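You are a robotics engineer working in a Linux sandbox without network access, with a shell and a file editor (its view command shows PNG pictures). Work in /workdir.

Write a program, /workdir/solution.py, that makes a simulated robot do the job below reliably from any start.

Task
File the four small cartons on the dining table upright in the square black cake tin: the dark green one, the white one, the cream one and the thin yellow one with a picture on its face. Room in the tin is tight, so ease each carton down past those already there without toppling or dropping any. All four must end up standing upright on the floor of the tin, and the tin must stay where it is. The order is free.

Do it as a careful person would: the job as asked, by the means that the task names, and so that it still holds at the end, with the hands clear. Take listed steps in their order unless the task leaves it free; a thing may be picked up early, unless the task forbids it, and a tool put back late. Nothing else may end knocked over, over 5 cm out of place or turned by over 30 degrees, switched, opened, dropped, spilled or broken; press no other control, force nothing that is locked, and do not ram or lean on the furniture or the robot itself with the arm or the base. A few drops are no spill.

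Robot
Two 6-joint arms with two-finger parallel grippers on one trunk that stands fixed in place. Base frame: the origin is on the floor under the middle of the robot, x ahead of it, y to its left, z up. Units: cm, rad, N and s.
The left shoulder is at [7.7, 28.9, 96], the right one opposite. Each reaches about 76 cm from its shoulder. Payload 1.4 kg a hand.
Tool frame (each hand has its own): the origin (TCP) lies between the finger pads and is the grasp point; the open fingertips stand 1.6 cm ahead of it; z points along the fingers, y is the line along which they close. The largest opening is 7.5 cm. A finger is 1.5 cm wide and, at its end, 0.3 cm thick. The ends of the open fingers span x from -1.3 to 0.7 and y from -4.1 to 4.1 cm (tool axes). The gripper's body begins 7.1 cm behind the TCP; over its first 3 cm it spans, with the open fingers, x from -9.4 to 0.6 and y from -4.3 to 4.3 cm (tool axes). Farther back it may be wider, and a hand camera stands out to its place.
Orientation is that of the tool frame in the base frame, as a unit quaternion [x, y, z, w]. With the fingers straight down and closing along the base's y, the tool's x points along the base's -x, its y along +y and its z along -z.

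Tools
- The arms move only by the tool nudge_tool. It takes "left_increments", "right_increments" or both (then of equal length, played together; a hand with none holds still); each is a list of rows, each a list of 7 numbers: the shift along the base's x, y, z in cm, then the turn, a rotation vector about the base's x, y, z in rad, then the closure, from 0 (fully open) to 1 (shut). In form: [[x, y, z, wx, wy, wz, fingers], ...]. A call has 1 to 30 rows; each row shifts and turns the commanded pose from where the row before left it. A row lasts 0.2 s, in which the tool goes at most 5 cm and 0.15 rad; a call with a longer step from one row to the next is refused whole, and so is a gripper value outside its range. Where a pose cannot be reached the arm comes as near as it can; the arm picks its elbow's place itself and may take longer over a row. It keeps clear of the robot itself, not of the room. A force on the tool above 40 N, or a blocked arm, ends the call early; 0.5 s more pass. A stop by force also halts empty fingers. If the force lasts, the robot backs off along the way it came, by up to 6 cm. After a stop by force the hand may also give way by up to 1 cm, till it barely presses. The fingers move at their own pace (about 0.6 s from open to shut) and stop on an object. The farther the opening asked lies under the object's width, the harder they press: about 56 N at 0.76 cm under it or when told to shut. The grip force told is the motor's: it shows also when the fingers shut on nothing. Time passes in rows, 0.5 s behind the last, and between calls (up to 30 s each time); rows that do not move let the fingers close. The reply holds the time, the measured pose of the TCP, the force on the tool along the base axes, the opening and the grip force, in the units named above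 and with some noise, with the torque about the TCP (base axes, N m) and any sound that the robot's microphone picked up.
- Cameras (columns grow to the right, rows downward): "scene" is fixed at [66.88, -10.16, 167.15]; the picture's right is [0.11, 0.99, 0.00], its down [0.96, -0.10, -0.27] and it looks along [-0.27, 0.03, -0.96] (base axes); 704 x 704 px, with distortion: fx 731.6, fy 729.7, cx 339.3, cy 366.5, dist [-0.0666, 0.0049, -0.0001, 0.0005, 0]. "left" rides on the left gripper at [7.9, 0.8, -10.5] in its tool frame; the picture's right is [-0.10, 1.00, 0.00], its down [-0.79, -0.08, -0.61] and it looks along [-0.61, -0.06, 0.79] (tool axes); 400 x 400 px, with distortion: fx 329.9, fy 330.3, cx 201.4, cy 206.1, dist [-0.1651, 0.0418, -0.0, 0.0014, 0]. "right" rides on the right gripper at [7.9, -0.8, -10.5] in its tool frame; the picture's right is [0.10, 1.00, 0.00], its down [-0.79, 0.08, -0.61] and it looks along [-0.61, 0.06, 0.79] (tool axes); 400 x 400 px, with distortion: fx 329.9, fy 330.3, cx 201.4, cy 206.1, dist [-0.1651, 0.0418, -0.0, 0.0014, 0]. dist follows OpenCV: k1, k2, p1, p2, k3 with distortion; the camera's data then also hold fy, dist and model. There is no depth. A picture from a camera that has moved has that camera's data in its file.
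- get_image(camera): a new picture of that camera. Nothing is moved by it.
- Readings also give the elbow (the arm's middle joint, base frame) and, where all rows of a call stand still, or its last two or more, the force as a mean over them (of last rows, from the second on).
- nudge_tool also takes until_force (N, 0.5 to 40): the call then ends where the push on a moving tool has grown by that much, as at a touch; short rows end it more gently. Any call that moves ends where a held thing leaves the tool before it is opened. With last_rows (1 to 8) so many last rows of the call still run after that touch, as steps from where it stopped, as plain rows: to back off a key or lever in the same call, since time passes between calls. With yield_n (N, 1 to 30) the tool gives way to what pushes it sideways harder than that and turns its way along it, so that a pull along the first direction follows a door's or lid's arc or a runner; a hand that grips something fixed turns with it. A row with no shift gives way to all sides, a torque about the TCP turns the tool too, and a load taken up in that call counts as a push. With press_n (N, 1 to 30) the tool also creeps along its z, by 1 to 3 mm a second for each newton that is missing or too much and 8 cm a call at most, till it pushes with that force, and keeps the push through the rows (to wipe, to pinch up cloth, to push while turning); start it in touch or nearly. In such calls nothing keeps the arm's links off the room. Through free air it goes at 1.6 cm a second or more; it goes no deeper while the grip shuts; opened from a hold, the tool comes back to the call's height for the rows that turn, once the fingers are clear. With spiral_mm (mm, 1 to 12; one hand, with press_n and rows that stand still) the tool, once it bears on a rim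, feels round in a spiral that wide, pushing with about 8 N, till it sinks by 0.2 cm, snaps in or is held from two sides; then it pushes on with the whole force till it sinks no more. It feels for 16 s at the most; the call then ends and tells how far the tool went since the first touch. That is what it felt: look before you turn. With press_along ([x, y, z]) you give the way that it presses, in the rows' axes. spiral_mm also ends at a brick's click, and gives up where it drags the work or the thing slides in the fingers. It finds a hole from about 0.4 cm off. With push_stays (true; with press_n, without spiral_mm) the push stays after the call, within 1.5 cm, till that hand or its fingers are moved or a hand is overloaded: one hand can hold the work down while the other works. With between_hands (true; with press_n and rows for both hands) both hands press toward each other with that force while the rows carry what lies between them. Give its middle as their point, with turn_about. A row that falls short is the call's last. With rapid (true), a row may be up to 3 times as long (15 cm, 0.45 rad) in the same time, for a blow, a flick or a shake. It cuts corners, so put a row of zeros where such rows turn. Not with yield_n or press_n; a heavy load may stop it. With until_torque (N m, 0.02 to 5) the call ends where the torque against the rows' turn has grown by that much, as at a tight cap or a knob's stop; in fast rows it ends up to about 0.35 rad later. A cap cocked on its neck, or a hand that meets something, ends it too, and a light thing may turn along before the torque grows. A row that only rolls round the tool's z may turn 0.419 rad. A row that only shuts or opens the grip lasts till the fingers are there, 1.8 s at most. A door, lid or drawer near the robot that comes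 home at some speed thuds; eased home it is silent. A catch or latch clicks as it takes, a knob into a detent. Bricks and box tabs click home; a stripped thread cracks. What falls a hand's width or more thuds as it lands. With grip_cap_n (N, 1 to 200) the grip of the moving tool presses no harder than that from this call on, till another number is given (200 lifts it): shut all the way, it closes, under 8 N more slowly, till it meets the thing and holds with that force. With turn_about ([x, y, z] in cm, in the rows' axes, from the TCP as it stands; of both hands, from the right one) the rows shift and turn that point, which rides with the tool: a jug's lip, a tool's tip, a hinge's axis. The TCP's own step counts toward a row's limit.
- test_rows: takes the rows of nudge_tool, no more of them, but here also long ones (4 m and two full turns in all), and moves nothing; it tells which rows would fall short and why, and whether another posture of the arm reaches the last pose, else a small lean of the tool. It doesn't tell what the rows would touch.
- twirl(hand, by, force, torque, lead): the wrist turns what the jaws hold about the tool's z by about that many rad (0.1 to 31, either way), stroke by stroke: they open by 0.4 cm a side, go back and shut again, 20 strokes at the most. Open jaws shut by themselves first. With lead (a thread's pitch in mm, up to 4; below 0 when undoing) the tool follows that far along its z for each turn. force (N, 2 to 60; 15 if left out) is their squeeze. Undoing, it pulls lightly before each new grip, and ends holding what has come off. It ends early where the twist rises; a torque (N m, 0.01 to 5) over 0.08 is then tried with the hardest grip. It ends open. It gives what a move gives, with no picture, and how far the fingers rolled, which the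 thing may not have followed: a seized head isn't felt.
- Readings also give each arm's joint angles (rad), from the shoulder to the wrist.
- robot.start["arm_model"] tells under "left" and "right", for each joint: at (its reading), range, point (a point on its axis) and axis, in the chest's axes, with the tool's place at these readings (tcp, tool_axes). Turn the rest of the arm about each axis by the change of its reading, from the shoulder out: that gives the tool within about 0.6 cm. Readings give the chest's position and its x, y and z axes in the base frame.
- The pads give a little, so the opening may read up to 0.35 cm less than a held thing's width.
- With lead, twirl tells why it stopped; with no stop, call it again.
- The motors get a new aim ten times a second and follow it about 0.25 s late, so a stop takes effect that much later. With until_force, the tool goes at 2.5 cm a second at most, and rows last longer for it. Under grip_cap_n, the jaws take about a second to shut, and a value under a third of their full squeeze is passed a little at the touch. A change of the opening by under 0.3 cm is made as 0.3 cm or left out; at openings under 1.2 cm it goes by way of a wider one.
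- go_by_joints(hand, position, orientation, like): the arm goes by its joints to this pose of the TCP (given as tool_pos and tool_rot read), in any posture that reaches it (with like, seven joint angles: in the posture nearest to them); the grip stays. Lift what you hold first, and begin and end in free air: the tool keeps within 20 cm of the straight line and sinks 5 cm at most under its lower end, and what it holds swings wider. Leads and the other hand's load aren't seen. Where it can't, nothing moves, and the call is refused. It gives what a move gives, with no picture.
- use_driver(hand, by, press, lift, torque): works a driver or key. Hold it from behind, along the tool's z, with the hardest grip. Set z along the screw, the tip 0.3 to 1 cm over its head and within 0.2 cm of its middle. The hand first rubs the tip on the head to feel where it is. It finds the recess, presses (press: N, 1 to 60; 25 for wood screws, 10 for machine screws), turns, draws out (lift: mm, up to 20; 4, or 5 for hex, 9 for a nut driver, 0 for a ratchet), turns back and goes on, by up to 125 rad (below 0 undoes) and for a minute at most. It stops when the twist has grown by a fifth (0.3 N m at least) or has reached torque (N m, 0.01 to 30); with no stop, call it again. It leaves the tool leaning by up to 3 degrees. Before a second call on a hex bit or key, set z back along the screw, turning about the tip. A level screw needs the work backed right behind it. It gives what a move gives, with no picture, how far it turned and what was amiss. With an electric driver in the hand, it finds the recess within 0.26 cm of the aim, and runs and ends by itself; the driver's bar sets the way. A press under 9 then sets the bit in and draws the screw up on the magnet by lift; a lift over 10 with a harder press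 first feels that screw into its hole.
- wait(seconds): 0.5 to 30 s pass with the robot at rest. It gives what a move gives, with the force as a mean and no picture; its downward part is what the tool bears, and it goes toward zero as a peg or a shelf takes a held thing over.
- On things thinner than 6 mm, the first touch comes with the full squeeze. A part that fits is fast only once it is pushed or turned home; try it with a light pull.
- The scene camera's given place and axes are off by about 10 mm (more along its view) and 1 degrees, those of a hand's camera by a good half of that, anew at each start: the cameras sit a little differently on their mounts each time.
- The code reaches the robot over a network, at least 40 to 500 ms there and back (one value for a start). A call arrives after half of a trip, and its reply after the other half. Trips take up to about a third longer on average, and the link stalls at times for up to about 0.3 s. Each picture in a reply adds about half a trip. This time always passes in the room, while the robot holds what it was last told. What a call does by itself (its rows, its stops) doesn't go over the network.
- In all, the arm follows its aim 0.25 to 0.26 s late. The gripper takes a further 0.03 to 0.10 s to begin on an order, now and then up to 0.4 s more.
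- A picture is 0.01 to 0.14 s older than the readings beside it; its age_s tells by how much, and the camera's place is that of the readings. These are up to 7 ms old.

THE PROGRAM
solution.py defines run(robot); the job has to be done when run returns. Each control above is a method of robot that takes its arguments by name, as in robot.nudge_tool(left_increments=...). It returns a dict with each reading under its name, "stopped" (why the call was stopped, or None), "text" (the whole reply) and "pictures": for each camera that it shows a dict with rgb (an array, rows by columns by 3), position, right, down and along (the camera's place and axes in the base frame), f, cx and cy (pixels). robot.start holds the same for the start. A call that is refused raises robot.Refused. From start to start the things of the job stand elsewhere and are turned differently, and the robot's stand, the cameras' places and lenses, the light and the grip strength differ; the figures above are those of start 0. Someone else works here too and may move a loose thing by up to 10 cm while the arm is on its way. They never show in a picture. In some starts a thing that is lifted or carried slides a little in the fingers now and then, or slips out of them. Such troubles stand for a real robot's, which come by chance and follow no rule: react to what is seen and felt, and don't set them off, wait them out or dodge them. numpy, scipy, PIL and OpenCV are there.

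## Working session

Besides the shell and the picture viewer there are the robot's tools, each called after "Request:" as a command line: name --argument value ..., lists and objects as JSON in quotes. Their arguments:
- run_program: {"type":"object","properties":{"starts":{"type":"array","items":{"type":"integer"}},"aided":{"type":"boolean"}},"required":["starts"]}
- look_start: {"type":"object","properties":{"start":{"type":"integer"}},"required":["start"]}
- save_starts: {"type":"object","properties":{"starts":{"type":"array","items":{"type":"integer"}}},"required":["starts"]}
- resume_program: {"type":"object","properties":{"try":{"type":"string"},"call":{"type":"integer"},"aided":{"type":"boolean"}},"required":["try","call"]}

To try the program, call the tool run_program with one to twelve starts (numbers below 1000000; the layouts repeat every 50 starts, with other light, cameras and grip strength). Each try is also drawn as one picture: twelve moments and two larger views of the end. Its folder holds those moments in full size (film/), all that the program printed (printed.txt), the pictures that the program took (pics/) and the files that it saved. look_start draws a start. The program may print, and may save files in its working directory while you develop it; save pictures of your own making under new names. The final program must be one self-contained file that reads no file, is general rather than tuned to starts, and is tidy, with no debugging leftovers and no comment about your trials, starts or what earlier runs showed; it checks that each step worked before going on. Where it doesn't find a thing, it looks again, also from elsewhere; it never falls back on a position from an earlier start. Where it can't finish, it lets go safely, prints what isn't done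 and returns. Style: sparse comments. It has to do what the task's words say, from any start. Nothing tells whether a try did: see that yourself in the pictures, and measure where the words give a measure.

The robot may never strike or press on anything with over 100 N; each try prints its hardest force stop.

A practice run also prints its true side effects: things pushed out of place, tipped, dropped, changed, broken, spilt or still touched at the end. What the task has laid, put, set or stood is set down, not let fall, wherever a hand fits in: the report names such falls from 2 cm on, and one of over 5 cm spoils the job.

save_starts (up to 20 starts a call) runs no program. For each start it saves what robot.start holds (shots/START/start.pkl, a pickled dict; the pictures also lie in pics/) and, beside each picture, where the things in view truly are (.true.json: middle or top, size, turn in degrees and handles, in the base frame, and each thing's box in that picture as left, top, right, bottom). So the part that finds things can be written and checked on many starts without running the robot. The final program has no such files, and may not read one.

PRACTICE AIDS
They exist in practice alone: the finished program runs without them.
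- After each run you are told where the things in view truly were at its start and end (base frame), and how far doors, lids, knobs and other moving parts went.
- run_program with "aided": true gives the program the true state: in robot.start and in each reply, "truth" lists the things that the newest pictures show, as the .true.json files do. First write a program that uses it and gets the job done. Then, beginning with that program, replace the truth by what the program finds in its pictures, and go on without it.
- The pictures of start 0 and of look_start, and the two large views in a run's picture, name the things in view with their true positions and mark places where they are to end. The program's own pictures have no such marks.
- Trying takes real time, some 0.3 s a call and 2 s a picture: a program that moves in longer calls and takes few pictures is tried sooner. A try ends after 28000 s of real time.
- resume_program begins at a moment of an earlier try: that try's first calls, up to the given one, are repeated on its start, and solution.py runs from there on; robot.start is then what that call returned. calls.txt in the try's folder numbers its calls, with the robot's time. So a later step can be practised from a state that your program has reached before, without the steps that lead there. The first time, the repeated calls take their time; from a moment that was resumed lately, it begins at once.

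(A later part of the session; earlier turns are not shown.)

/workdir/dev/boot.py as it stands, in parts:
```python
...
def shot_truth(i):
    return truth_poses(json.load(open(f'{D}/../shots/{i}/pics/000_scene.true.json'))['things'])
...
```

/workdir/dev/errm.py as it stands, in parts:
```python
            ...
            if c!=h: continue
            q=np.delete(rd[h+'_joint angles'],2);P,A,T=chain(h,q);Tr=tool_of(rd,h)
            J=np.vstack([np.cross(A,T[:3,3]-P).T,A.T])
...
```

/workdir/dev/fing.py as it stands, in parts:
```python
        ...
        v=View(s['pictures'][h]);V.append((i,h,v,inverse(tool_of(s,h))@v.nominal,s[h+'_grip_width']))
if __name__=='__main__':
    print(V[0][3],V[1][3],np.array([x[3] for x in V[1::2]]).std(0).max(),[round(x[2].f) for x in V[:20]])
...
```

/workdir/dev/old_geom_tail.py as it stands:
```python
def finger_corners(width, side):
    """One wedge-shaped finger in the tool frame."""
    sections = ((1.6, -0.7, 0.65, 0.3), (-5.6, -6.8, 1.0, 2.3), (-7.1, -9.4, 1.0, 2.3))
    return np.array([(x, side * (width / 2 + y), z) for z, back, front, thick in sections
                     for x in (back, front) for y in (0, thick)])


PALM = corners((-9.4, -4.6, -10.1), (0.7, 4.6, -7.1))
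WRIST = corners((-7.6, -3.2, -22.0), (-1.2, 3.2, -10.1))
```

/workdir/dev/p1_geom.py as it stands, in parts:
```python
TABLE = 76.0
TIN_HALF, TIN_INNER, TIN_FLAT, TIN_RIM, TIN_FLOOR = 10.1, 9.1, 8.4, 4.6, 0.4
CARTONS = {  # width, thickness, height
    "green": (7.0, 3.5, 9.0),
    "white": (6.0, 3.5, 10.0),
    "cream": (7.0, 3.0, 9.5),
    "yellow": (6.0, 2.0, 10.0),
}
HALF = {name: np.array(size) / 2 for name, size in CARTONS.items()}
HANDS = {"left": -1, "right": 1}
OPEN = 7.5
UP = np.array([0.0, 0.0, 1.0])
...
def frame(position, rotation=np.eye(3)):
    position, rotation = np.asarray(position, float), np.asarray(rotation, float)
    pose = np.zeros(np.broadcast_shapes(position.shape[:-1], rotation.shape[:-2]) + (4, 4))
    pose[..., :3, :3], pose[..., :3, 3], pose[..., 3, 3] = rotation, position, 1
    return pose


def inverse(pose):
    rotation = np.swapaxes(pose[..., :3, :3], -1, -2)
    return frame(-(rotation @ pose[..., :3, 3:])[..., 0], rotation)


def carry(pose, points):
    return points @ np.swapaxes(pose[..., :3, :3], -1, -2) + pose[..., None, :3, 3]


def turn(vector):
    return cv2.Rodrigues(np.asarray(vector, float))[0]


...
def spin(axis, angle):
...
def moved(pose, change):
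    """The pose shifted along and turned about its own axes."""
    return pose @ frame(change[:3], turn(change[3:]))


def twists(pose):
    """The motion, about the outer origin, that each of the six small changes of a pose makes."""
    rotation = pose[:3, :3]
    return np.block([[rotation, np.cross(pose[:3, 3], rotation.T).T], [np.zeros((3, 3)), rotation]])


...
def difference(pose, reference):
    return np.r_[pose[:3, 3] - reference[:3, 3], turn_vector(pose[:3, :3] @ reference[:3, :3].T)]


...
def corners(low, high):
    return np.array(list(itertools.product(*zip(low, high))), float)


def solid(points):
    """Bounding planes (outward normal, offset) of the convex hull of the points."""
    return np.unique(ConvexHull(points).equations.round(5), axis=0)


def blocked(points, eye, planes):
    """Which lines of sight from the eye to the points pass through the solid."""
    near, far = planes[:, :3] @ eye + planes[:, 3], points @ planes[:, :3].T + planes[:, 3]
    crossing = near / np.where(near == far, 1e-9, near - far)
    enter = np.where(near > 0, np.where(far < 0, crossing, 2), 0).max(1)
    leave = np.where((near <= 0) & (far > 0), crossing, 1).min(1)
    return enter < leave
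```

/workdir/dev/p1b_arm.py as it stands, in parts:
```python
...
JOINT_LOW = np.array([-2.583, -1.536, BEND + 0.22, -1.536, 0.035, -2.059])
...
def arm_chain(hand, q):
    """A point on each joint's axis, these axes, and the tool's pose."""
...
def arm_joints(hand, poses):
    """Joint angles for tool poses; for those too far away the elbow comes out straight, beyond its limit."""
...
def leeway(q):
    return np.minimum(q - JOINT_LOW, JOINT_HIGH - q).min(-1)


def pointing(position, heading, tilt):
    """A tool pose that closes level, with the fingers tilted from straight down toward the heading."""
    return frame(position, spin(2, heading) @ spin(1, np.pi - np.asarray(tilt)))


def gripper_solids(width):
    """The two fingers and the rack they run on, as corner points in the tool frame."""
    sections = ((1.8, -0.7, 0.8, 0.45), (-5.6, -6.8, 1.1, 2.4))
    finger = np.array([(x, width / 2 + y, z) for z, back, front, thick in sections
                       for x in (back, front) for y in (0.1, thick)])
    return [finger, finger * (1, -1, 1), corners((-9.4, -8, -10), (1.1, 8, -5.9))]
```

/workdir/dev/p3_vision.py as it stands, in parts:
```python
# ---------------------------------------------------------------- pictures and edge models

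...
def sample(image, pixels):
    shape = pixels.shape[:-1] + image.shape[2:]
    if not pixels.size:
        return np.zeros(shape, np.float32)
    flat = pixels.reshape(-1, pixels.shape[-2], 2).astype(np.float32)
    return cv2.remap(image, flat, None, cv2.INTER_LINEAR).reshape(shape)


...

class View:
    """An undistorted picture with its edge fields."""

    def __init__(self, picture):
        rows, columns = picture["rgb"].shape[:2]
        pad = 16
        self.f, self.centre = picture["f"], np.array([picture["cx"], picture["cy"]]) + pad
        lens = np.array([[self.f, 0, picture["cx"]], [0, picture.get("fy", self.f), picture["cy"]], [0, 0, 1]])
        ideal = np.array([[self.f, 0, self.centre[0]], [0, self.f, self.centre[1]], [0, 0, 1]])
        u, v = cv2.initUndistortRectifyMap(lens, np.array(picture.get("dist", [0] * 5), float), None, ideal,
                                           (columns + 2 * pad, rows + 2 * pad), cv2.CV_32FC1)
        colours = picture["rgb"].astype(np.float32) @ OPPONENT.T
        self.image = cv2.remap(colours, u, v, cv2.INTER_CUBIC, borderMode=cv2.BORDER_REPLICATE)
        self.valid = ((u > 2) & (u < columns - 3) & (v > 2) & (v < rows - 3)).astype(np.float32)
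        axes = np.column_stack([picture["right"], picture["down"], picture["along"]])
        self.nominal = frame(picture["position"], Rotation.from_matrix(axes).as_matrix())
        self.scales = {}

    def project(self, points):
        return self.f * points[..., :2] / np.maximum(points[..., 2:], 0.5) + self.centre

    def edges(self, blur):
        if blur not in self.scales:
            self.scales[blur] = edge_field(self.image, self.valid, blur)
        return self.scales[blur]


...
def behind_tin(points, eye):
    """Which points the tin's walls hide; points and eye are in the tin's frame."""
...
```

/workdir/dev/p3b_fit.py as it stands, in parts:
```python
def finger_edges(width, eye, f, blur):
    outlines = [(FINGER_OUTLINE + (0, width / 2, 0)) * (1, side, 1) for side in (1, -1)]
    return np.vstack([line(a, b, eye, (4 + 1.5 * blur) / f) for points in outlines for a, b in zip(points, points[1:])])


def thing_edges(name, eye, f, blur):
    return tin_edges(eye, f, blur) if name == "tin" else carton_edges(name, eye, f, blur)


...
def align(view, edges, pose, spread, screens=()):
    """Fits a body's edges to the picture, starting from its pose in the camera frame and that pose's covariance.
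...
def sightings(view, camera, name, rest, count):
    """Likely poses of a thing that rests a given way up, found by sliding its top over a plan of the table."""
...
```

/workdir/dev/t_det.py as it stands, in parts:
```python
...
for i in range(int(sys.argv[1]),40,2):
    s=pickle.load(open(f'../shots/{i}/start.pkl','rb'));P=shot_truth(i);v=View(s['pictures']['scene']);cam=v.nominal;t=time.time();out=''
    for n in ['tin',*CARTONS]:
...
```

View /workdir/view/a.png

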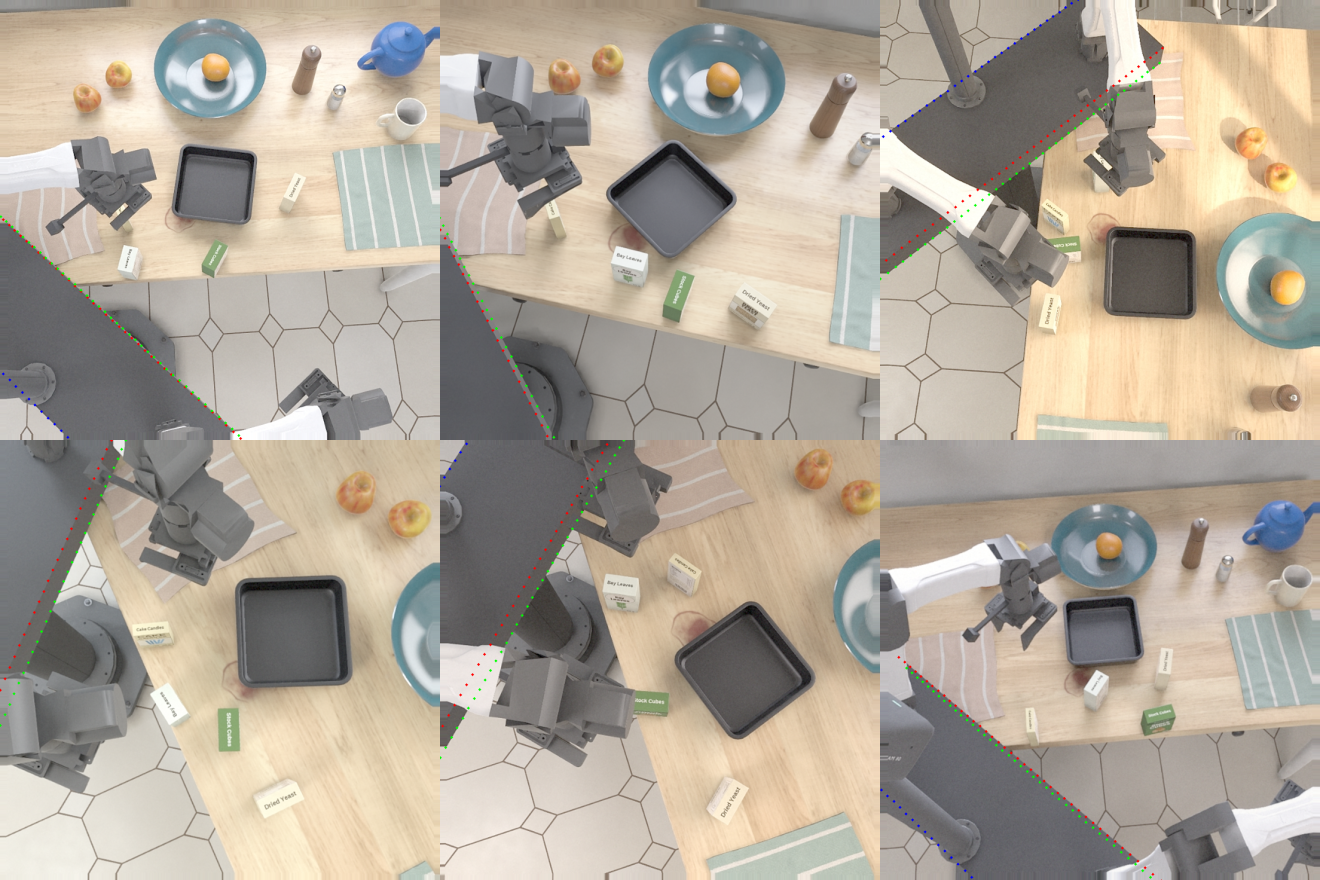

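```bash
cd /workdir/dev; cat > p4_world.py <<'E'
# ---------------------------------------------------------------- what is known of the world

RESTS = [np.eye(3), spin(0, -np.pi / 2), spin(0, np.pi / 2), spin(1, np.pi / 2), spin(1, -np.pi / 2), spin(0, np.pi)]


def variances(*sigmas):
    return np.diag(np.repeat(sigmas, 6 // len(sigmas)) ** 2.0)


def upright(pose):
    return pose[..., 2, 2] > 0.98


def in_tin(pose, tin):
    return np.abs((inverse(tin) @ pose)[..., :2, 3]).max(-1) < TIN_INNER


class World:
    """One Kalman filter over the errors of the cameras and arms and the poses of the tin and the cartons.

    A held carton's pose is kept in the frame of the tool that holds it.
    """

    def __init__(self, start):
        keys = ["scene", "wobble", "tin", *CARTONS, *itertools.product(HANDS, ("joints", "base", "mount"))]
        self.slot = {key: slice(6 * i, 6 * i + 6) for i, key in enumerate(keys)}
        self.cov = np.zeros((6 * len(keys),) * 2)
        self.value, self.held, self.readings = {}, {}, start
        self.put("scene", camera_pose(start["pictures"]["scene"]), variances(1, 1, 1.5, 0.015, 0.015, 0.015))
        self.put("wobble", np.eye(4), variances(0, 0))
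        for hand in HANDS:
            mount = inverse(self.tool_read(hand)) @ camera_pose(start["pictures"][hand])
            self.put((hand, "mount"), mount, variances(0.6, 0.01))
            self.put((hand, "joints"), np.zeros(6), variances(0.025, 0.025, 0.025, 0.05, 0.04, 0.05))
            self.put((hand, "base"), np.eye(4), variances(0.8, 0.003))
            # The joints' errors show in the hand's turn far more than in its place.
            points, axes, tool = arm_chain(hand, arm_joints(hand, pointing((45, -10 * HANDS[hand], 88), 0, 0.4)))
            mix = np.eye(len(self.cov))
            mix[self.slot[hand, "base"], self.slot[hand, "joints"]][:3] = np.cross(axes, points - tool[:3, 3]).T
            self.cov = mix @ self.cov @ mix.T

    def put(self, key, value, spread):
        slot = self.slot[key]
        self.cov[slot], self.cov[:, slot] = 0, 0
        self.value[key], self.cov[slot, slot] = value, spread

    def rest(self, name, pose, shift, twist):
        """Notes a thing as lying flat on the table or in the tin, near the given pose."""
        axis = np.abs(pose[2, :3]).argmax()
        rotation = turn(np.cross(pose[:3, axis] * np.sign(pose[2, axis]), UP)) @ pose[:3, :3]
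        rotation = turn(np.cross(rotation[:, axis] * np.sign(pose[2, axis]), UP)) @ rotation
        height = TABLE
        if name != "tin":
            height += HALF[name][axis] + TIN_FLOOR * ("tin" in self.value and in_tin(pose, self.value["tin"]))
        axes = twists(frame((0, 0, 0), rotation))
        self.held.pop(name, None)
        self.put(name, frame((*pose[:2, 3], height), rotation),
                 axes.T @ variances(shift, shift, 0.02, 0.002, 0.002, twist) @ axes)

    def forget(self, name):
        self.value.pop(name, None)
        self.held.pop(name, None)

    def things(self):
        return {name: self.value[name] for name in ("tin", *CARTONS) if name in self.value and name not in self.held}

    def tool_read(self, hand):
        readings = self.readings
        return frame(readings[hand + "_tool_pos"], Rotation.from_quat(readings[hand + "_tool_rot"]).as_matrix())

    def joints_read(self, hand):
        return np.delete(self.readings[hand + "_joint angles"], 2)

    def width(self, hand):
        return self.readings[hand + "_grip_width"]

    def joints_for(self, hand, poses):
        """The joint readings at which the tool truly has these poses."""
        q = arm_joints(hand, inverse(self.value[hand, "base"]) @ poses)
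        q[..., 2] *= q[..., 2] > JOINT_LOW[2]
        return q - self.value[hand, "joints"]

    def tool_at(self, hand, q):
        return self.value[hand, "base"] @ arm_chain(hand, q + self.value[hand, "joints"])[2]

    def tool(self, hand):
        return self.tool_at(hand, self.joints_read(hand))

    def locate(self, key):
        """The pose of a camera, a tool or a thing, and how it moves with the filter's state."""
        if key in HANDS:
            base = self.value[key, "base"]
            points, axes, _ = arm_chain(key, self.joints_read(key) + self.value[key, "joints"])
            pose, motion = self.tool(key) @ self.value["wobble"], np.zeros((6, len(self.cov)))
            motion[:, self.slot[key, "joints"]] = twists(base) @ np.vstack([np.cross(points, axes).T, axes.T])
            motion[:, self.slot[key, "base"]], motion[:, self.slot["wobble"]] = twists(base), twists(pose)
            return pose, motion
        carrier = key[0] if isinstance(key, tuple) else self.held.get(key)
        pose, motion = self.locate(carrier) if carrier else (np.eye(4), np.zeros((6, len(self.cov))))
        pose = pose @ self.value[key]
        motion[:, self.slot[key]] = twists(pose)
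        return pose, motion

    def unhidden(self, view, name, pose):
        """A function that gives, for a blur, the edges of a thing that the other things and the arms leave in sight."""
        eye = self.locate(view.key)[0][:3, 3]
        own_eye = carry(inverse(pose), eye[None])[0]
        if name in HANDS:
            return lambda blur: finger_edges(self.width(name), own_eye, view.f, blur)
        boxes = [solid(carry(self.locate(other)[0], corners(-HALF[other] - 0.1, HALF[other] + 0.1)))
                 for other in CARTONS if other != name and other in self.value]
        arms = [arm_spheres(hand, self.joints_read(hand)) for hand in HANDS if hand != view.source]
        centres, radii = np.hsplit(np.vstack(arms), [3])

        def edges(blur):
            rows = thing_edges(name, own_eye, view.f, blur)
            points = carry(pose, rows[:, :3])
            sights = points - eye
            share = np.clip((centres - eye) @ sights.T / (sights ** 2).sum(1), 0, 1)
            hidden = (np.linalg.norm(eye + share[..., None] * sights - centres[:, None], axis=2) < radii).any(0)
            for box in boxes:
                hidden |= blocked(points, eye, box)
            if name != "tin" and "tin" in self.value:
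                into_tin = inverse(self.value["tin"])
                hidden |= behind_tin(carry(into_tin, points), carry(into_tin, eye[None])[0])
            return rows[~hidden]
        return edges

    def match(self, view, name, pose=None, slack=0):
        """Fits a thing, or a hand's fingers, to the picture from where it is believed or supposed to be."""
        camera, camera_motion = self.locate(view.key)
        pose, motion = self.locate(name) if pose is None else (pose, 0)
        relation = twists(inverse(pose)) @ (motion - camera_motion)
        spread = relation @ self.cov @ relation.T + variances(0.04, 0.006) + slack
        screens = []
        if view.source in HANDS and name not in HANDS:
            screens = [solid(carry(inverse(self.value[view.key]), part))
                       for part in gripper_solids(self.width(view.source))]
        return align(view, self.unhidden(view, name, pose), inverse(camera) @ pose, spread, screens), relation, spread

    def absorb(self, fit, relation, spread):
        curvature = variances(np.linalg.norm(fit.change[:3]) * np.linalg.norm(fit.change[3:]), 0)
        gain = self.cov @ relation.T @ np.linalg.inv(spread + curvature)
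        self.cov -= gain @ (spread - np.linalg.inv(np.linalg.inv(spread) + fit.information)) @ gain.T
        self.cov = (self.cov + self.cov.T) / 2
        change = gain @ fit.change
        for key, value in self.value.items():
            step = change[self.slot[key]]
            self.value[key] = value + step if value.ndim == 1 else moved(value, step)

    def follow(self, view, name):
        """Looks for a thing at and near its place; tells whether it shows, or None where too little of it could."""
        if name in HANDS:
            match = self.match(view, name)
            if match[0].quality > 0.7:
                self.absorb(*match)
            return None
        pose, match = self.locate(name)[0], self.match(view, name)
        if match[0].count < 25:
            return None
        if name in self.held:
            level = twists(frame((0, 0, 0), self.value[name][:3, :3]))
            slack = level.T @ variances(1.2, 0.05, 1.2, 0.01, 0.2, 0.02) @ level
        else:
            level = twists(frame((0, 0, 0), pose[:3, :3]))
            slack = level.T @ variances(1.0, 1.0, 0.02, 0.002, 0.002, 0.2) @ level
        best, handicap = None, 4 + 0.06 * match[0].count
        if match[0].quality < 0.75:
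            flips = [np.eye(4)] + [frame((0, 0, 0), spin(2, np.pi))] * (name != "tin" and name not in self.held)
            best = max(((self.match(view, name, pose @ flip, slack)[0], flip) for flip in flips),
                       key=lambda trial: trial[0].score)
        if best and best[0].quality > 0.6 and best[0].score > match[0].score + handicap:
            self.put(name, moved(self.value[name] @ best[1], best[0].change), slack)
            match = self.match(view, name, slack=-slack * 0)
        if match[0].quality > 0.45:
            self.absorb(*match)
        return match[0].quality > 0.45

    def digest(self, view):
        """Learns from a picture; tells for each thing whether it showed where it should."""
        self.put("wobble", np.eye(4), variances(0.05, 0.002))
        names = list(self.things())
        if view.source in HANDS:
            slot = self.slot[view.source, "joints"]
            self.cov[slot, slot] += variances(0.001, 0.002)
            held = [name for name, hand in self.held.items() if hand == view.source]
            names += held
            if not held:
                self.follow(view, view.source)
        camera = inverse(self.locate(view.key)[0])

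        def detail(name):
            pose = self.locate(name)[0]
            rows = self.unhidden(view, name, pose)(2.5)
            points = carry(camera @ pose, rows[:, :3])
            return (sample(view.valid, view.project(points)) * (points[:, 2] > 2)).sum() / (3 if name == "tin" else 1)

        shown = {}
        for name in sorted(names, key=detail, reverse=True):
            match = self.match(view, name)
            if match[0].quality > 0.72 and match[0].count > 40:
                self.absorb(*match)
                shown[name] = True
        return shown | {name: self.follow(view, name) for name in names if name not in shown}

    def find(self, view, names, rests):
        """Searches the whole picture for things whose place is unknown."""
        camera, found = self.locate(view.key)[0], []
        for name in names:
            for rest in RESTS[:1] if name == "tin" else rests:
                for pose in sightings(view, camera, name, rest, 4):
                    for flip in (0, np.pi)[:1 if name == "tin" else 2]:
                        start = frame(pose[:3, 3], spin(2, flip) @ pose[:3, :3])
                        level = twists(frame((0, 0, 0), start[:3, :3]))
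                        slack = level.T @ variances(0.3, 0.3, 0.3, 0.01, 0.01, 0.08) @ level
                        edges = self.unhidden(view, name, start)
                        fit = align(view, edges, inverse(camera) @ start, slack)
                        if fit.quality > 0.56 and fit.count > 40:
                            found.append((fit.quality + 0.001 * fit.score, name, moved(start, fit.change)))
        for _, name, pose in sorted(found, key=lambda entry: -entry[0]):
            taken = [other[:2, 3] for key, other in self.things().items() if key != "tin"]
            if name not in self.value and (name == "tin" or all(np.linalg.norm(pose[:2, 3] - at) > 2.2 for at in taken)):
                self.rest(name, pose, 2.0, 0.1)
                match = self.match(view, name, pose, variances(0.2, 0.02))
                self.absorb(*self.match(view, name))
E
python3 - <<'E'
s=open('/workdir/dev/p3_vision.py').read()
s=s.replace('''class View:
    """An undistorted picture with its edge fields."""

    def __init__(self, picture):
''','''def camera_pose(picture):
    axes = np.column_stack([picture["right"], picture["down"], picture["along"]])
    return frame(picture["position"], Rotation.from_matrix(axes).as_matrix())


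class View:
    """An undistorted picture with its edge fields."""

    def __init__(self, picture, source="scene"):
        self.source, self.key = source, (source, "mount") if source in HANDS else source
''')
s=s.replace('''        axes = np.column_stack([picture["right"], picture["down"], picture["along"]])
        self.nominal = frame(picture["position"], Rotation.from_matrix(axes).as_matrix())
''','''        self.nominal = camera_pose(picture)  # DEV
''')
open('/workdir/dev/p3_vision.py','w').write(s)
E
cat >> p1b_arm.py <<'E'


def arm_spheres(hand, q):
    """Centres and radii of spheres that cover the whole arm as a camera sees it."""
    points, _, tool = arm_chain(hand, q)
    links = np.vstack([np.linspace(a, b, 5) for a, b in zip(points[1:4], points[2:5])])
    gripper = np.array([(-4.4, 0, -11, 6), (-4, 4, -7, 5), (-4, -4, -7, 5), (-1, 4, -1, 3), (-1, -4, -1, 3),
                        (4, 0, -12, 2.5), (9, 0, -12, 2.5)])
    return np.vstack([np.column_stack([links, np.full(len(links), 5.5)]),
                      np.column_stack([carry(tool, gripper[:, :3]), gripper[:, 3]])])
E
cat > t_world.py <<'E'
from boot import *
import sys
i=int(sys.argv[1]);s=pickle.load(open(f'../shots/{i}/start.pkl','rb'));L=pickle.load(open(f'../runs/004_start{i}/log.pkl','rb'))
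W=World(s);P=shot_truth(i)
def rep(): return ' '.join(f"{n[0]}{(difference(p,P[n])[[0,1,5]]*[1,1,57]).round(1)}" for n,p in W.things().items())
for h in HANDS: W.digest(View(s['pictures'][h],h));print(h,W.value[h,'mount'][:3,3],np.sqrt(np.diag(W.cov)[W.slot[h,'mount']]))
W.readings=dict(s)
for h in HANDS: W.readings[h+'_joint angles']=np.insert(arm_joints(h,pointing((30,-44*HANDS[h],103),-.5*HANDS[h],.45)),2,0)
t=time.time();W.find(View(L[0][2]['pictures']['scene']),['tin',*CARTONS],RESTS[:1]);print(rep(),time.time()-t)
for k,(tag,cam,o) in enumerate(L[1:]):
    if tag not in'vs': continue
    W.readings=o['reading'];v=View(o['pictures'][cam],cam);t=time.time()
    A=inverse(W.locate(cam)[0])@W.value['green'];sh=W.digest(v);B=inverse(W.locate(cam)[0])@W.value['green']
    if k%24<7 or False in sh.values() or k%24==23: print(k,cam[0],''.join({True:n[0].upper(),False:'!'+n[0],None:''}[x] for n,x in sh.items()).ljust(6),(difference(A,B)*[1,1,1,57,57,57]).round(1),round(time.time()-t,1),rep() if k%24 in(0,23) else '')
for h in HANDS: print(np.degrees(W.value[h,'joints']),W.value[h,'base'][:3,3],W.value[h,'mount'][:3,3])
E
export OMP_NUM_THREADS=1 OPENBLAS_NUM_THREADS=1; (python3 t_world.py 0 > /tmp/a0 2>&1 & python3 t_world.py 36 > /tmp/a1 2>&1; wait); cat /tmp/a0 /tmp/a1
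```

```text
left [  8.27   0.45 -10.72] [0.13 0.09 0.06 0.01 0.01 0.01]
right [  7.85  -1.13 -10.57] [0.13 0.09 0.06 0.01 0.01 0.01]
t[ -1.2  -0.7 -88.6] g[-1.2 -0.9  0.8] w[-1.4 -0.8  0.6] c[-1.1 -0.9  0.7] y[-1.4 -1.   0.9] 5.683987379074097
0 l WGTCY  [ 3.5 -1.7  1.5 -1.1  3.3  3.4] 0.2 t[ -0.6  -0.7 -88.7] g[-0.6 -0.9  0.8] w[-0.7 -0.8  0.9] c[-0.5 -0.9  0.7] y[-0.7 -1.   0.6]
1 l GYWT   [ 0.1 -0.2 -0.1  0.  -0.1  0.2] 0.1 
2 l GWTY   [-0.1 -0.1 -0.1  0.1 -0.1  0.1] 0.1 
3 l GWTY   [-0.1  0.2  0.1 -0.2 -0.  -0.2] 0.1 
4 l YWGTC  [ 0.5 -0.   0.1 -0.1  0.3  0.3] 0.1 
5 l WGT    [-0.  -0.1  0.1 -0.1 -0.  -0.2] 0.1 
6 l WGCT   [ 0.1 -0.1 -0.1  0.1  0.1  0.1] 0.2 
23 l WGTCY  [-0.   0.1 -0.1 -0.1 -0.1 -0. ] 0.2 t[ -0.8  -0.8 -88.8] g[-0.8 -1.1  0.5] w[-1.  -0.9  0.8] c[-0.7 -1.1  1.3] y[-1.  -1.1  0.5]
24 r CGWT   [ 1.4 -1.1 -0.4  1.5  0.8 -0.7] 0.2 t[ -0.7  -0.5 -88.8] g[-0.6 -0.7  0.5] w[-0.8 -0.5  0.7] c[-0.5 -0.7  1.1] y[-0.8 -0.7  0.4]
25 r GWTC   [ 0.4  0.2 -0.  -0.3 -0.1 -0.3] 0.1 
26 r GWCTY  [-0.1 -0.  -0.   0.2  0.1 -0.2] 0.2 
27 r GWCTY  [-0.  -0.1 -0.   0.1  0.  -0. ] 0.2 
28 r CGWT   [ 0.3  0.1  0.  -0.1  0.2  0.2] 0.2 
29 r GWT    [-0.   0.1  0.   0.  -0.1 -0. ] 0.1 
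30 r CGWT   [-0.1  0.1 -0.1 -0.1 -0.1 -0.1] 0.2 
47 r WGTY   [ 0.   0.   0.  -0.1  0.1  0. ] 0.2 t[ -0.8  -0.4 -88.9] g[-0.8 -0.6  0.5] w[-0.9 -0.4  0.6] c[-0.7 -0.6  0.9] y[-0.9 -0.6  0.3]
[ 0.17  0.09  0.59  2.14  1.91 -4.49] [ 0.53 -0.64  0.02] [  8.24   0.4  -10.76]
[ 0.85  0.91 -0.14 -0.    1.52 -0.14] [-0.09 -1.21  0.32] [  7.83  -1.09 -10.61]
left [ 7.2   0.59 -9.56] [0.13 0.09 0.06 0.01 0.01 0.01]
right [ 8.14 -0.86 -9.58] [0.12 0.09 0.06 0.01 0.01 0.01]
t[ -0.3  -0.7 178.6] g[-0.3 -0.7 -0.9] w[-0.3 -0.7  0. ] c[-0.3 -0.8  0.4] y[-0.3 -0.6  0.6] 5.718737363815308
0 l WGTY   [-0.1  0.2  0.1 -0.3  0.9 -2.6] 0.3 t[ -0.   -0.6 178.1] g[-0.2 -0.6 -0.9] w[-0.1 -0.6  0.3] c[-0.2 -0.8  0.1] y[-0.  -0.4 -0. ]
1 l WYTG   [ 0.1 -0.1  0.   0.1  0.2 -0. ] 0.2 
2 l YWTGC  [ 0.   0.1 -0.1 -0.1  0.   0. ] 0.2 
3 l YWTGC  [ 0.  -0.  -0.   0.1  0.   0. ] 0.2 
4 l YTWGC  [-0.1  0.  -0.1 -0.1 -0.1  0.1] 0.2 
5 l GCTW   [ 0.1  0.1  0.  -0.2  0.2 -0.4] 0.1 
6 l WYTGC  [ 0.  -0.   0.   0.  -0.   0.1] 0.1 
23 l YWGT   [ 0.2 -0.2 -0.1  0.2  0.1  0.2] 0.2 t[ -0.2  -0.7 178.4] g[-0.3 -0.8 -0.7] w[-0.2 -0.7  0.4] c[-0.2 -0.9 -0.2] y[-0.2 -0.6  0. ]
24 r WYGT   [-0.7  0.4 -0.7 -0.2 -2.9 -1.7] 0.2 t[ -0.1  -0.7 178.3] g[-0.2 -0.8 -0.7] w[-0.2 -0.7  0.4] c[-0.2 -0.9 -0.2] y[-0.1 -0.6 -0. ]
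25 r YWCGT  [ 0.5  0.1  0.1  0.1  0.4 -0.5] 0.1 
26 r YWT    [-0.   0.1  0.  -0.  -0.  -0. ] 0.2 
27 r YWT    [-0.1 -0.3 -0.1  0.3 -0.   0.1] 0.2 
28 r WYGT   [ 0.   0.2 -0.  -0.2 -0.1  0. ] 0.2 
29 r GWTY   [-0.2  0.  -0.2  0.1 -0.1  0.1] 0.2 
30 r GWYT   [ 0.   0.1  0.  -0.1  0.   0. ] 0.2 
47 r GCWT   [-0.  -0.1  0.   0.   0.   0.1] 0.2 t[ -0.8  -0.9 178.4] g[-0.3 -0.6 -0.7] w[-0.3 -0.5  0.4] c[-0.3 -0.7 -0.5] y[-0.2 -0.4  0. ]
[-0.07  0.46  0.49 -0.17 -1.09  3.06] [0.15 0.52 0.41] [ 7.18  0.65 -9.57]
[ 0.1   0.54 -0.14 -2.83  0.29 -1.57] [-0.9  -1.09  0.17] [ 8.16 -0.88 -9.58]
```

```bash
cd /workdir/dev; cat > p5_plan.py <<'E'
# ---------------------------------------------------------------- planning

# An obstacle is an upright box that reaches down to the table: x, y, yaw, half length, half width, top.
CHEST = (4.0, 0.0, 0.0, 12.7, 44.0, 85.8)
SPREAD, EXTRA_MOVE, GIVE_UP = 2.0, 3.0, 60.0
Move = collections.namedtuple("Move", "name hand grasp place")


def hand_spheres(hand, width):
    """Centres and radii in the tool frame: the body and the camera first, then the fingers."""
    rack = [(x, y, -7.9, 1.9) for x in (-0.9, -4.4, -7.9) for y in (-4, -1.3, 1.3, 4)]
    camera = [(8.9, -0.8 * HANDS[hand], -11.7, 2.1)] + [(x, 0, -12, 1) for x in (2.5, 4.5, 6.5)]
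    sections = ((1.45, 0.16, (-0.4, 0.5)), (0, 0.26, (-1.6, 0.5)), (-1.5, 0.42, (-2.4, 0.4)),
                (-3, 0.66, (-3.2, -1.4, 0.25)), (-4.5, 0.95, (-4, -2, 0.05)), (-6, 1.2, (-6, -3, -0.1)))
    fingers = [(x, side * (width / 2 + r), z, r) for z, r, xs in sections for x in xs for side in (1, -1)]
    return np.array(rack + camera + [(-4.4, 0, -13, 3.6), (-4.4, 0, -17.5, 4.5)] + fingers)


def carton_spheres(name):
    grid = np.array(list(itertools.product(np.linspace(-1, 1, 7), (-1, 0, 1), np.linspace(-1, 1, 5))))
    points = grid[(np.abs(grid) == 1).sum(1) >= 2] * HALF[name]
    return np.column_stack([points, np.zeros(len(points))])


def placed(poses, spheres):
    centres = carry(poses, spheres[..., :3])
    return np.concatenate([centres, np.broadcast_to(spheres[..., 3:], centres.shape[:-1] + (1,))], -1).astype(np.float32)


def obstacles(name, pose):
    if name == "tin":
        walls = pose @ frame((0, 0, 0), spin(2, np.arange(4) * np.pi / 2)) @ frame((9.3, 0, 0))
        return [(*wall[:2, 3], np.arctan2(wall[1, 0], wall[0, 0]), 0.8, TIN_HALF, TABLE + TIN_RIM) for wall in walls]
    first, second, third = np.argsort(np.abs(pose[2, :3]))
    yaw = np.arctan2(pose[1, first], pose[0, first]) % np.pi
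    box = (*pose[:2, 3], yaw, HALF[name][first], HALF[name][second], pose[2, 3] + HALF[name][third])
    return [tuple(np.round(box, 2))]


def surroundings(world, but=None):
    return [CHEST] + [box for name, pose in world.things().items() if name != but for box in obstacles(name, pose)]


def gap(spheres, obstacle):
    x, y, yaw, length, width, top = map(float, obstacle)
    dx, dy, cos, sin = spheres[..., 0] - x, spheres[..., 1] - y, float(np.cos(yaw)), float(np.sin(yaw))
    beyond = (np.abs(dx * cos + dy * sin) - length, np.abs(dy * cos - dx * sin) - width, spheres[..., 2] - top)
    return (np.sqrt(sum(np.maximum(part, 0) ** 2 for part in beyond)) - spheres[..., 3]).min(-1)


def risk(room):
    return np.where(room > 0.25, 3 * np.exp((0.25 - np.maximum(room, 0)) / 0.4), np.inf)


def strain(world, hand, tools):
    room = leeway(world.joints_for(hand, tools))
    return np.where(room > 0.04, 2 * np.exp(-np.maximum(room, 0) / 0.08), np.inf)


def span(name, grasp):
    return 2 * HALF[name][np.abs(grasp[:3, 1]).argmax()]


def opening(name, grasp):
    return min(OPEN, span(name, grasp) + SPREAD)


def grasps(name, rotation):
    """Tool poses, in a carton's frame, that take it from above as it rests, each with what speaks against it."""
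    half, level = HALF[name], np.argsort(np.abs(rotation[2]))
    for (across, along), side in itertools.product(itertools.permutations(level[:2]), (1, -1)):
        if 2 * half[across] > OPEN:
            continue
        ahead, tall = side * rotation[:, along], half[level[2]]
        tight = {6: 1.2, 7: 3.5}.get(round(2 * half[across]), 0)
        for tilt, offset in itertools.product(np.radians(np.arange(-40, 71, 10)), (-0.5, 0, 0.5)):
            if offset and half[along] < 2.5 or offset > 0 and level[2] == 2 and tilt > 0:
                continue
            position = ahead * offset * half[along] + UP * max(tall - 2.2, 2.15 - tall)
            grasp = frame((0, 0, 0), rotation.T) @ pointing(position, np.arctan2(ahead[1], ahead[0]), tilt)
            yield grasp, tight + 0.3 * abs(offset) + 0.6 * (tilt - 0.45) ** 2


def slots(name, tin):
    room = TIN_FLAT - HALF[name][:2] - 0.9
    grid = itertools.product(range(4), (-1, 0, 1), np.linspace(-1, 1, 7))
    return [tin @ frame((0, 0, TIN_FLOOR + HALF[name][2]), spin(2, quarter * np.pi / 2)) @ frame((*(room * (u, v)), 0))
            for quarter, u, v in grid]


class Ways:
    """How one carton can get into the tin: directly, or set down on the way to take it anew."""

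    def __init__(self, world, name, spots):
        self.name, self.holder, start = name, world.held.get(name), world.locate(name)[0]
        rests = [np.eye(3)]
        if start[2, 2] < 0.7:
            rests.append(max(RESTS, key=lambda rest: rest[2] @ start[2, :3]))
        options = [option for rest in rests for option in grasps(name, rest)]
        if self.holder:
            options.insert(0, (inverse(world.value[name]), 0))
        in_slots = slots(name, world.value["tin"])
        aside = [frame((*spot, TABLE + np.abs(rest[2]) @ HALF[name]), spin(2, yaw) @ rest)
                 for spot in spots for rest in rests for yaw in np.arange(12) * np.pi / 6]
        self.places, self.slots = np.array([start] + in_slots + aside), range(1, 1 + len(in_slots))
        self.footprints = placed(self.places, carton_spheres(name))
        self.takes, costs, spheres = [], [], []
        for hand, (index, (grasp, cost)) in itertools.product(HANDS, enumerate(options)):
            own = placed(grasp, hand_spheres(hand, opening(name, grasp)))
            tools = self.places @ grasp
            around = placed(self.places, own)
            cost = cost + np.maximum(strain(world, hand, tools), strain(world, hand, frame((0, 0, 6)) @ tools)) / 2
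            cost += risk((around[..., 2] - around[..., 3]).min(-1) - TABLE + 0.2) + np.where(tools[:, 2, 2] > 0, np.inf, 0)
            if self.holder:
                cost[0] = 0 if (hand, index) == (self.holder, 0) else np.inf
            inside = np.linalg.norm(np.maximum(np.abs(own[:18, :3]) - HALF[name], 0), axis=1) - own[:18, 3]
            if (inside.min() > 0.6 or self.holder and index == 0) and np.isfinite(cost).any():
                self.takes.append((hand, grasp))
                costs.append(cost)
                spheres.append(around[np.isfinite(cost)])
        self.base, self.spheres = np.array(costs, np.float32), np.concatenate(spheres)
        self.usable, self.among = np.isfinite(self.base), functools.cache(self.among)
        self.base = self.costs([CHEST, *obstacles("tin", world.value["tin"])])

    def among(self, obstacle):
        cost = np.zeros(self.base.shape, np.float32)
        cost[self.usable] = risk(gap(self.spheres, obstacle))
        cost[:, 1:] += risk(gap(self.footprints[1:], obstacle))
        cost[:, 0] *= 1
        if self.holder:
            cost[:, 0] = 0
        return cost

    def costs(self, boxes):
        return sum(map(self.among, boxes), self.base)

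    def chains(self, boxes, length):
        """For each number of moves, the cost of reaching each place, and of holding the carton each way before it."""
        cost, steps = self.costs(boxes), []
        holding = cost[:, 0]
        for _ in range(length):
            reaching = (holding[:, None] + cost).min(0)
            reaching[0] = np.inf
            steps.append((holding, reaching))
            holding = (reaching + cost).min(1) + EXTRA_MOVE
        return cost, steps

    def first_move(self, boxes, slot):
        cost, steps = self.chains(boxes, 3)
        place = slot
        for count in range(np.argmin([reaching[slot] for _, reaching in steps]), -1, -1):
            take = (steps[count][0] + cost[:, place]).argmin()
            if count:
                place = (steps[count - 1][1] + cost[take]).argmin()
        return Move(self.name, *self.takes[take], self.places[place])


def plan(world, names, spots):
    """The next move of the best order and arrangement found for the named cartons, or None."""
    ways = {name: Ways(world, name, spots) for name in names}
    boxes = {name: obstacles(name, pose)[0] for name, pose in world.things().items() if name != "tin"}
    staying = [box for name, box in boxes.items() if name not in names]

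    @functools.cache
    def slot_costs(name, others):
        steps = ways[name].chains(staying + list(others), 2 if upright(ways[name].places[0]) else 3)[1]
        return np.min([reaching for _, reaching in steps], 0)

    @functools.cache
    def slot_box(name, slot):
        return obstacles(name, ways[name].places[slot])[0]

    def prospect(entry):
        cost, done, filled, _ = entry
        return cost + sum(min(GIVE_UP, slot_costs(name, filled)[ways[name].slots].min())
                          for name in names if name not in done)

    beam, finished = [(0, frozenset(), frozenset(), ())], []
    for _ in names:
        children = {}
        for cost, done, filled, steps in beam:
            for name in [name for name in world.held if name not in done] or [n for n in names if n not in done]:
                waiting = {boxes[other] for other in names if other != name and other not in done and other in boxes}
                prices = slot_costs(name, filled | waiting)
                for slot in ways[name].slots:
                    key = done | {name}, filled | {slot_box(name, slot)}
                    if cost + prices[slot] < children.get(key, (np.inf,))[0]:
                        children[key] = cost + prices[slot], *key, steps + ((name, slot),)
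        beam = sorted(sorted(children.values(), key=lambda entry: entry[0])[:2500], key=prospect)[:40]
        finished += [(cost + GIVE_UP * (len(names) - len(done)), steps) for cost, done, _, steps in beam]
    if not finished:
        return None
    cost, steps = min(finished)
    name, slot = steps[0]
    move = ways[name].first_move([box for other, box in boxes.items() if other != name], slot)
    plan.last = cost, steps, ways  # DEV
    return move
E
cat > t_plan.py <<'E'
from boot import *
import sys
def mkworld(i):
    s=pickle.load(open(f'../shots/{i}/start.pkl','rb'));W=World(s);P=shot_truth(i)
    W.rest('tin',P['tin'],.1,.01)
    for n in CARTONS: W.rest(n,P[n],.1,.01)
    return W,P
def desc(W,m):
    T=m.place@m.grasp;tin=W.value['tin'];tilt=np.degrees(np.arctan2(T[2,0]*-1,-T[2,2]))
    return f"{m.name[0]}{m.hand[0].upper()}{tilt:.0f}{'W' if span(m.name,m.grasp)>5 else ''}{'' if in_tin(m.place,tin) else '*'}"
if __name__=='__main__':
  for i in range(int(sys.argv[1]),40,2):
    W,P=mkworld(i);spots=[P[n][:2,3]+k*(P['tin'][:2,3]-P[n][:2,3]) for n in CARTONS for k in(.1,.35)]
    out=[];t=time.time();c0=None
    for k in range(8):
        names=[n for n in CARTONS if not in_tin(W.value[n],W.value['tin'])]
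        if not names: break
        m=plan(W,names,spots)
        if m is None: out.append('STUCK');break
        if c0 is None: c0=plan.last[0];t0=time.time()-t
        out.append(desc(W,m));W.rest(m.name,m.place,.1,.01)
    print(f'{i:2d} {c0:5.1f} {t0:.1f}s tin',P['tin'][:2,3].round(),' '.join(out),flush=True)
E
export OMP_NUM_THREADS=1 OPENBLAS_NUM_THREADS=1; (python3 t_plan.py 0 > /tmp/a0 2>&1 & python3 t_plan.py 1 > /tmp/a1 2>&1; wait); cat /tmp/a0 /tmp/a1 | sort -n
```

```text
 0   2.6 3.7s tin [59. -3.] yR40 wL40 cR30 gR40
 1   2.3 4.2s tin [54.  8.] yL30 wL40 gR30 cR30
 2   2.8 3.5s tin [60.  5.] gL50 yL30 cR40 wL40
 3   4.5 2.1s tin [64.  5.] yL50 wL50 gR60 cR40
 4   5.2 2.2s tin [58.  6.] yL40 gR50 cR-40 wL40
 5   2.3 2.6s tin [55. 16.] yL30 wL30 gR50 cL30
 6   5.9 1.4s tin [68. -3.] gR60 yL70 cR50 wR50
 7   2.7 2.3s tin [58. 15.] gL40 yL50 cR50 wL30
 8  11.3 1.6s tin [68.  8.] yL60 gR60 wL40 cR50W
 9   2.2 2.8s tin [57. 12.] gL40 wL30 cR40 yL30
10   2.8 2.4s tin [57.  7.] yL40 gR60 wL40 cR40
11  12.0 2.1s tin [50. 11.] wL30 gR40W cL70 yL30
12   2.8 2.3s tin [61. -5.] yL50 cR50 gL40 wR30
13   2.2 2.5s tin [52.  7.] wL30 yL30 cR30 gR40
14   3.1 2.0s tin [63.  0.] gL50 yL40 cR50 wL40
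15   4.2 1.8s tin [61.  9.] cR70 wL50 yL40 gR40
16   9.3 2.5s tin [56.  4.] gL40 cR40W yL20 wL30
17   2.4 2.8s tin [49. 14.] yL20 wL20 cR50 gR30
18  11.2 1.4s tin [62.  1.] yL50 wR40 gR60 cR50W
19   2.3 2.7s tin [54.  4.] yL20 gL30 cR30 wL30
20   2.6 2.2s tin [60. -6.] yR50 wL40 gR30 cR40
21   4.0 1.8s tin [63.  2.] gR50 wL50 cR50 yL40
22   2.5 2.3s tin [58.  2.] cR50 gL40 wR30 yL30
23   6.9 1.0s tin [71. -3.] yR60 gR50 cR60 wR50
24   2.8 4.4s tin [54.  7.] cR50 yL20 wR30 gL30
25   3.7 1.9s tin [62. 10.] wL50 yL40 gL40 cR50
26   2.7 2.3s tin [59. 15.] wL40 yL30 gR60 cR50
27   3.7 2.0s tin [62.  5.] yL40 wL50 gR40 cR60
28   2.0 5.3s tin [47.  9.] yL30 gR40 cR30 wL30
29   7.3 1.1s tin [68.  3.] yL60 cR60 gR60 wR50
30   9.6 2.4s tin [58.  1.] yL40 cR50W gR40 wR30
31   4.6 1.9s tin [65.  7.] gL50 cR60 yL30 wL40
32   3.9 2.0s tin [61.  3.] gL40 cR70 yR40 wL40
33   5.0 1.5s tin [68. -3.] cR60 wL50 yL60 gL50
34   9.4 2.3s tin [57.  2.] gL40 wL30 cR40W yL20
35  10.3 1.9s tin [60. 10.] yL50 wL30 gR50W cR60
36   3.3 2.2s tin [58.  6.] yL30 wL40 gL40 cR40
37   9.5 2.2s tin [56.  7.] cR50W wL30 gR40 yL30
38   2.3 2.2s tin [57. 12.] wL40 yL30 gR50 cR40
39   3.8 2.1s tin [63.  2.] gL50 yL40 cR40 wR60
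```

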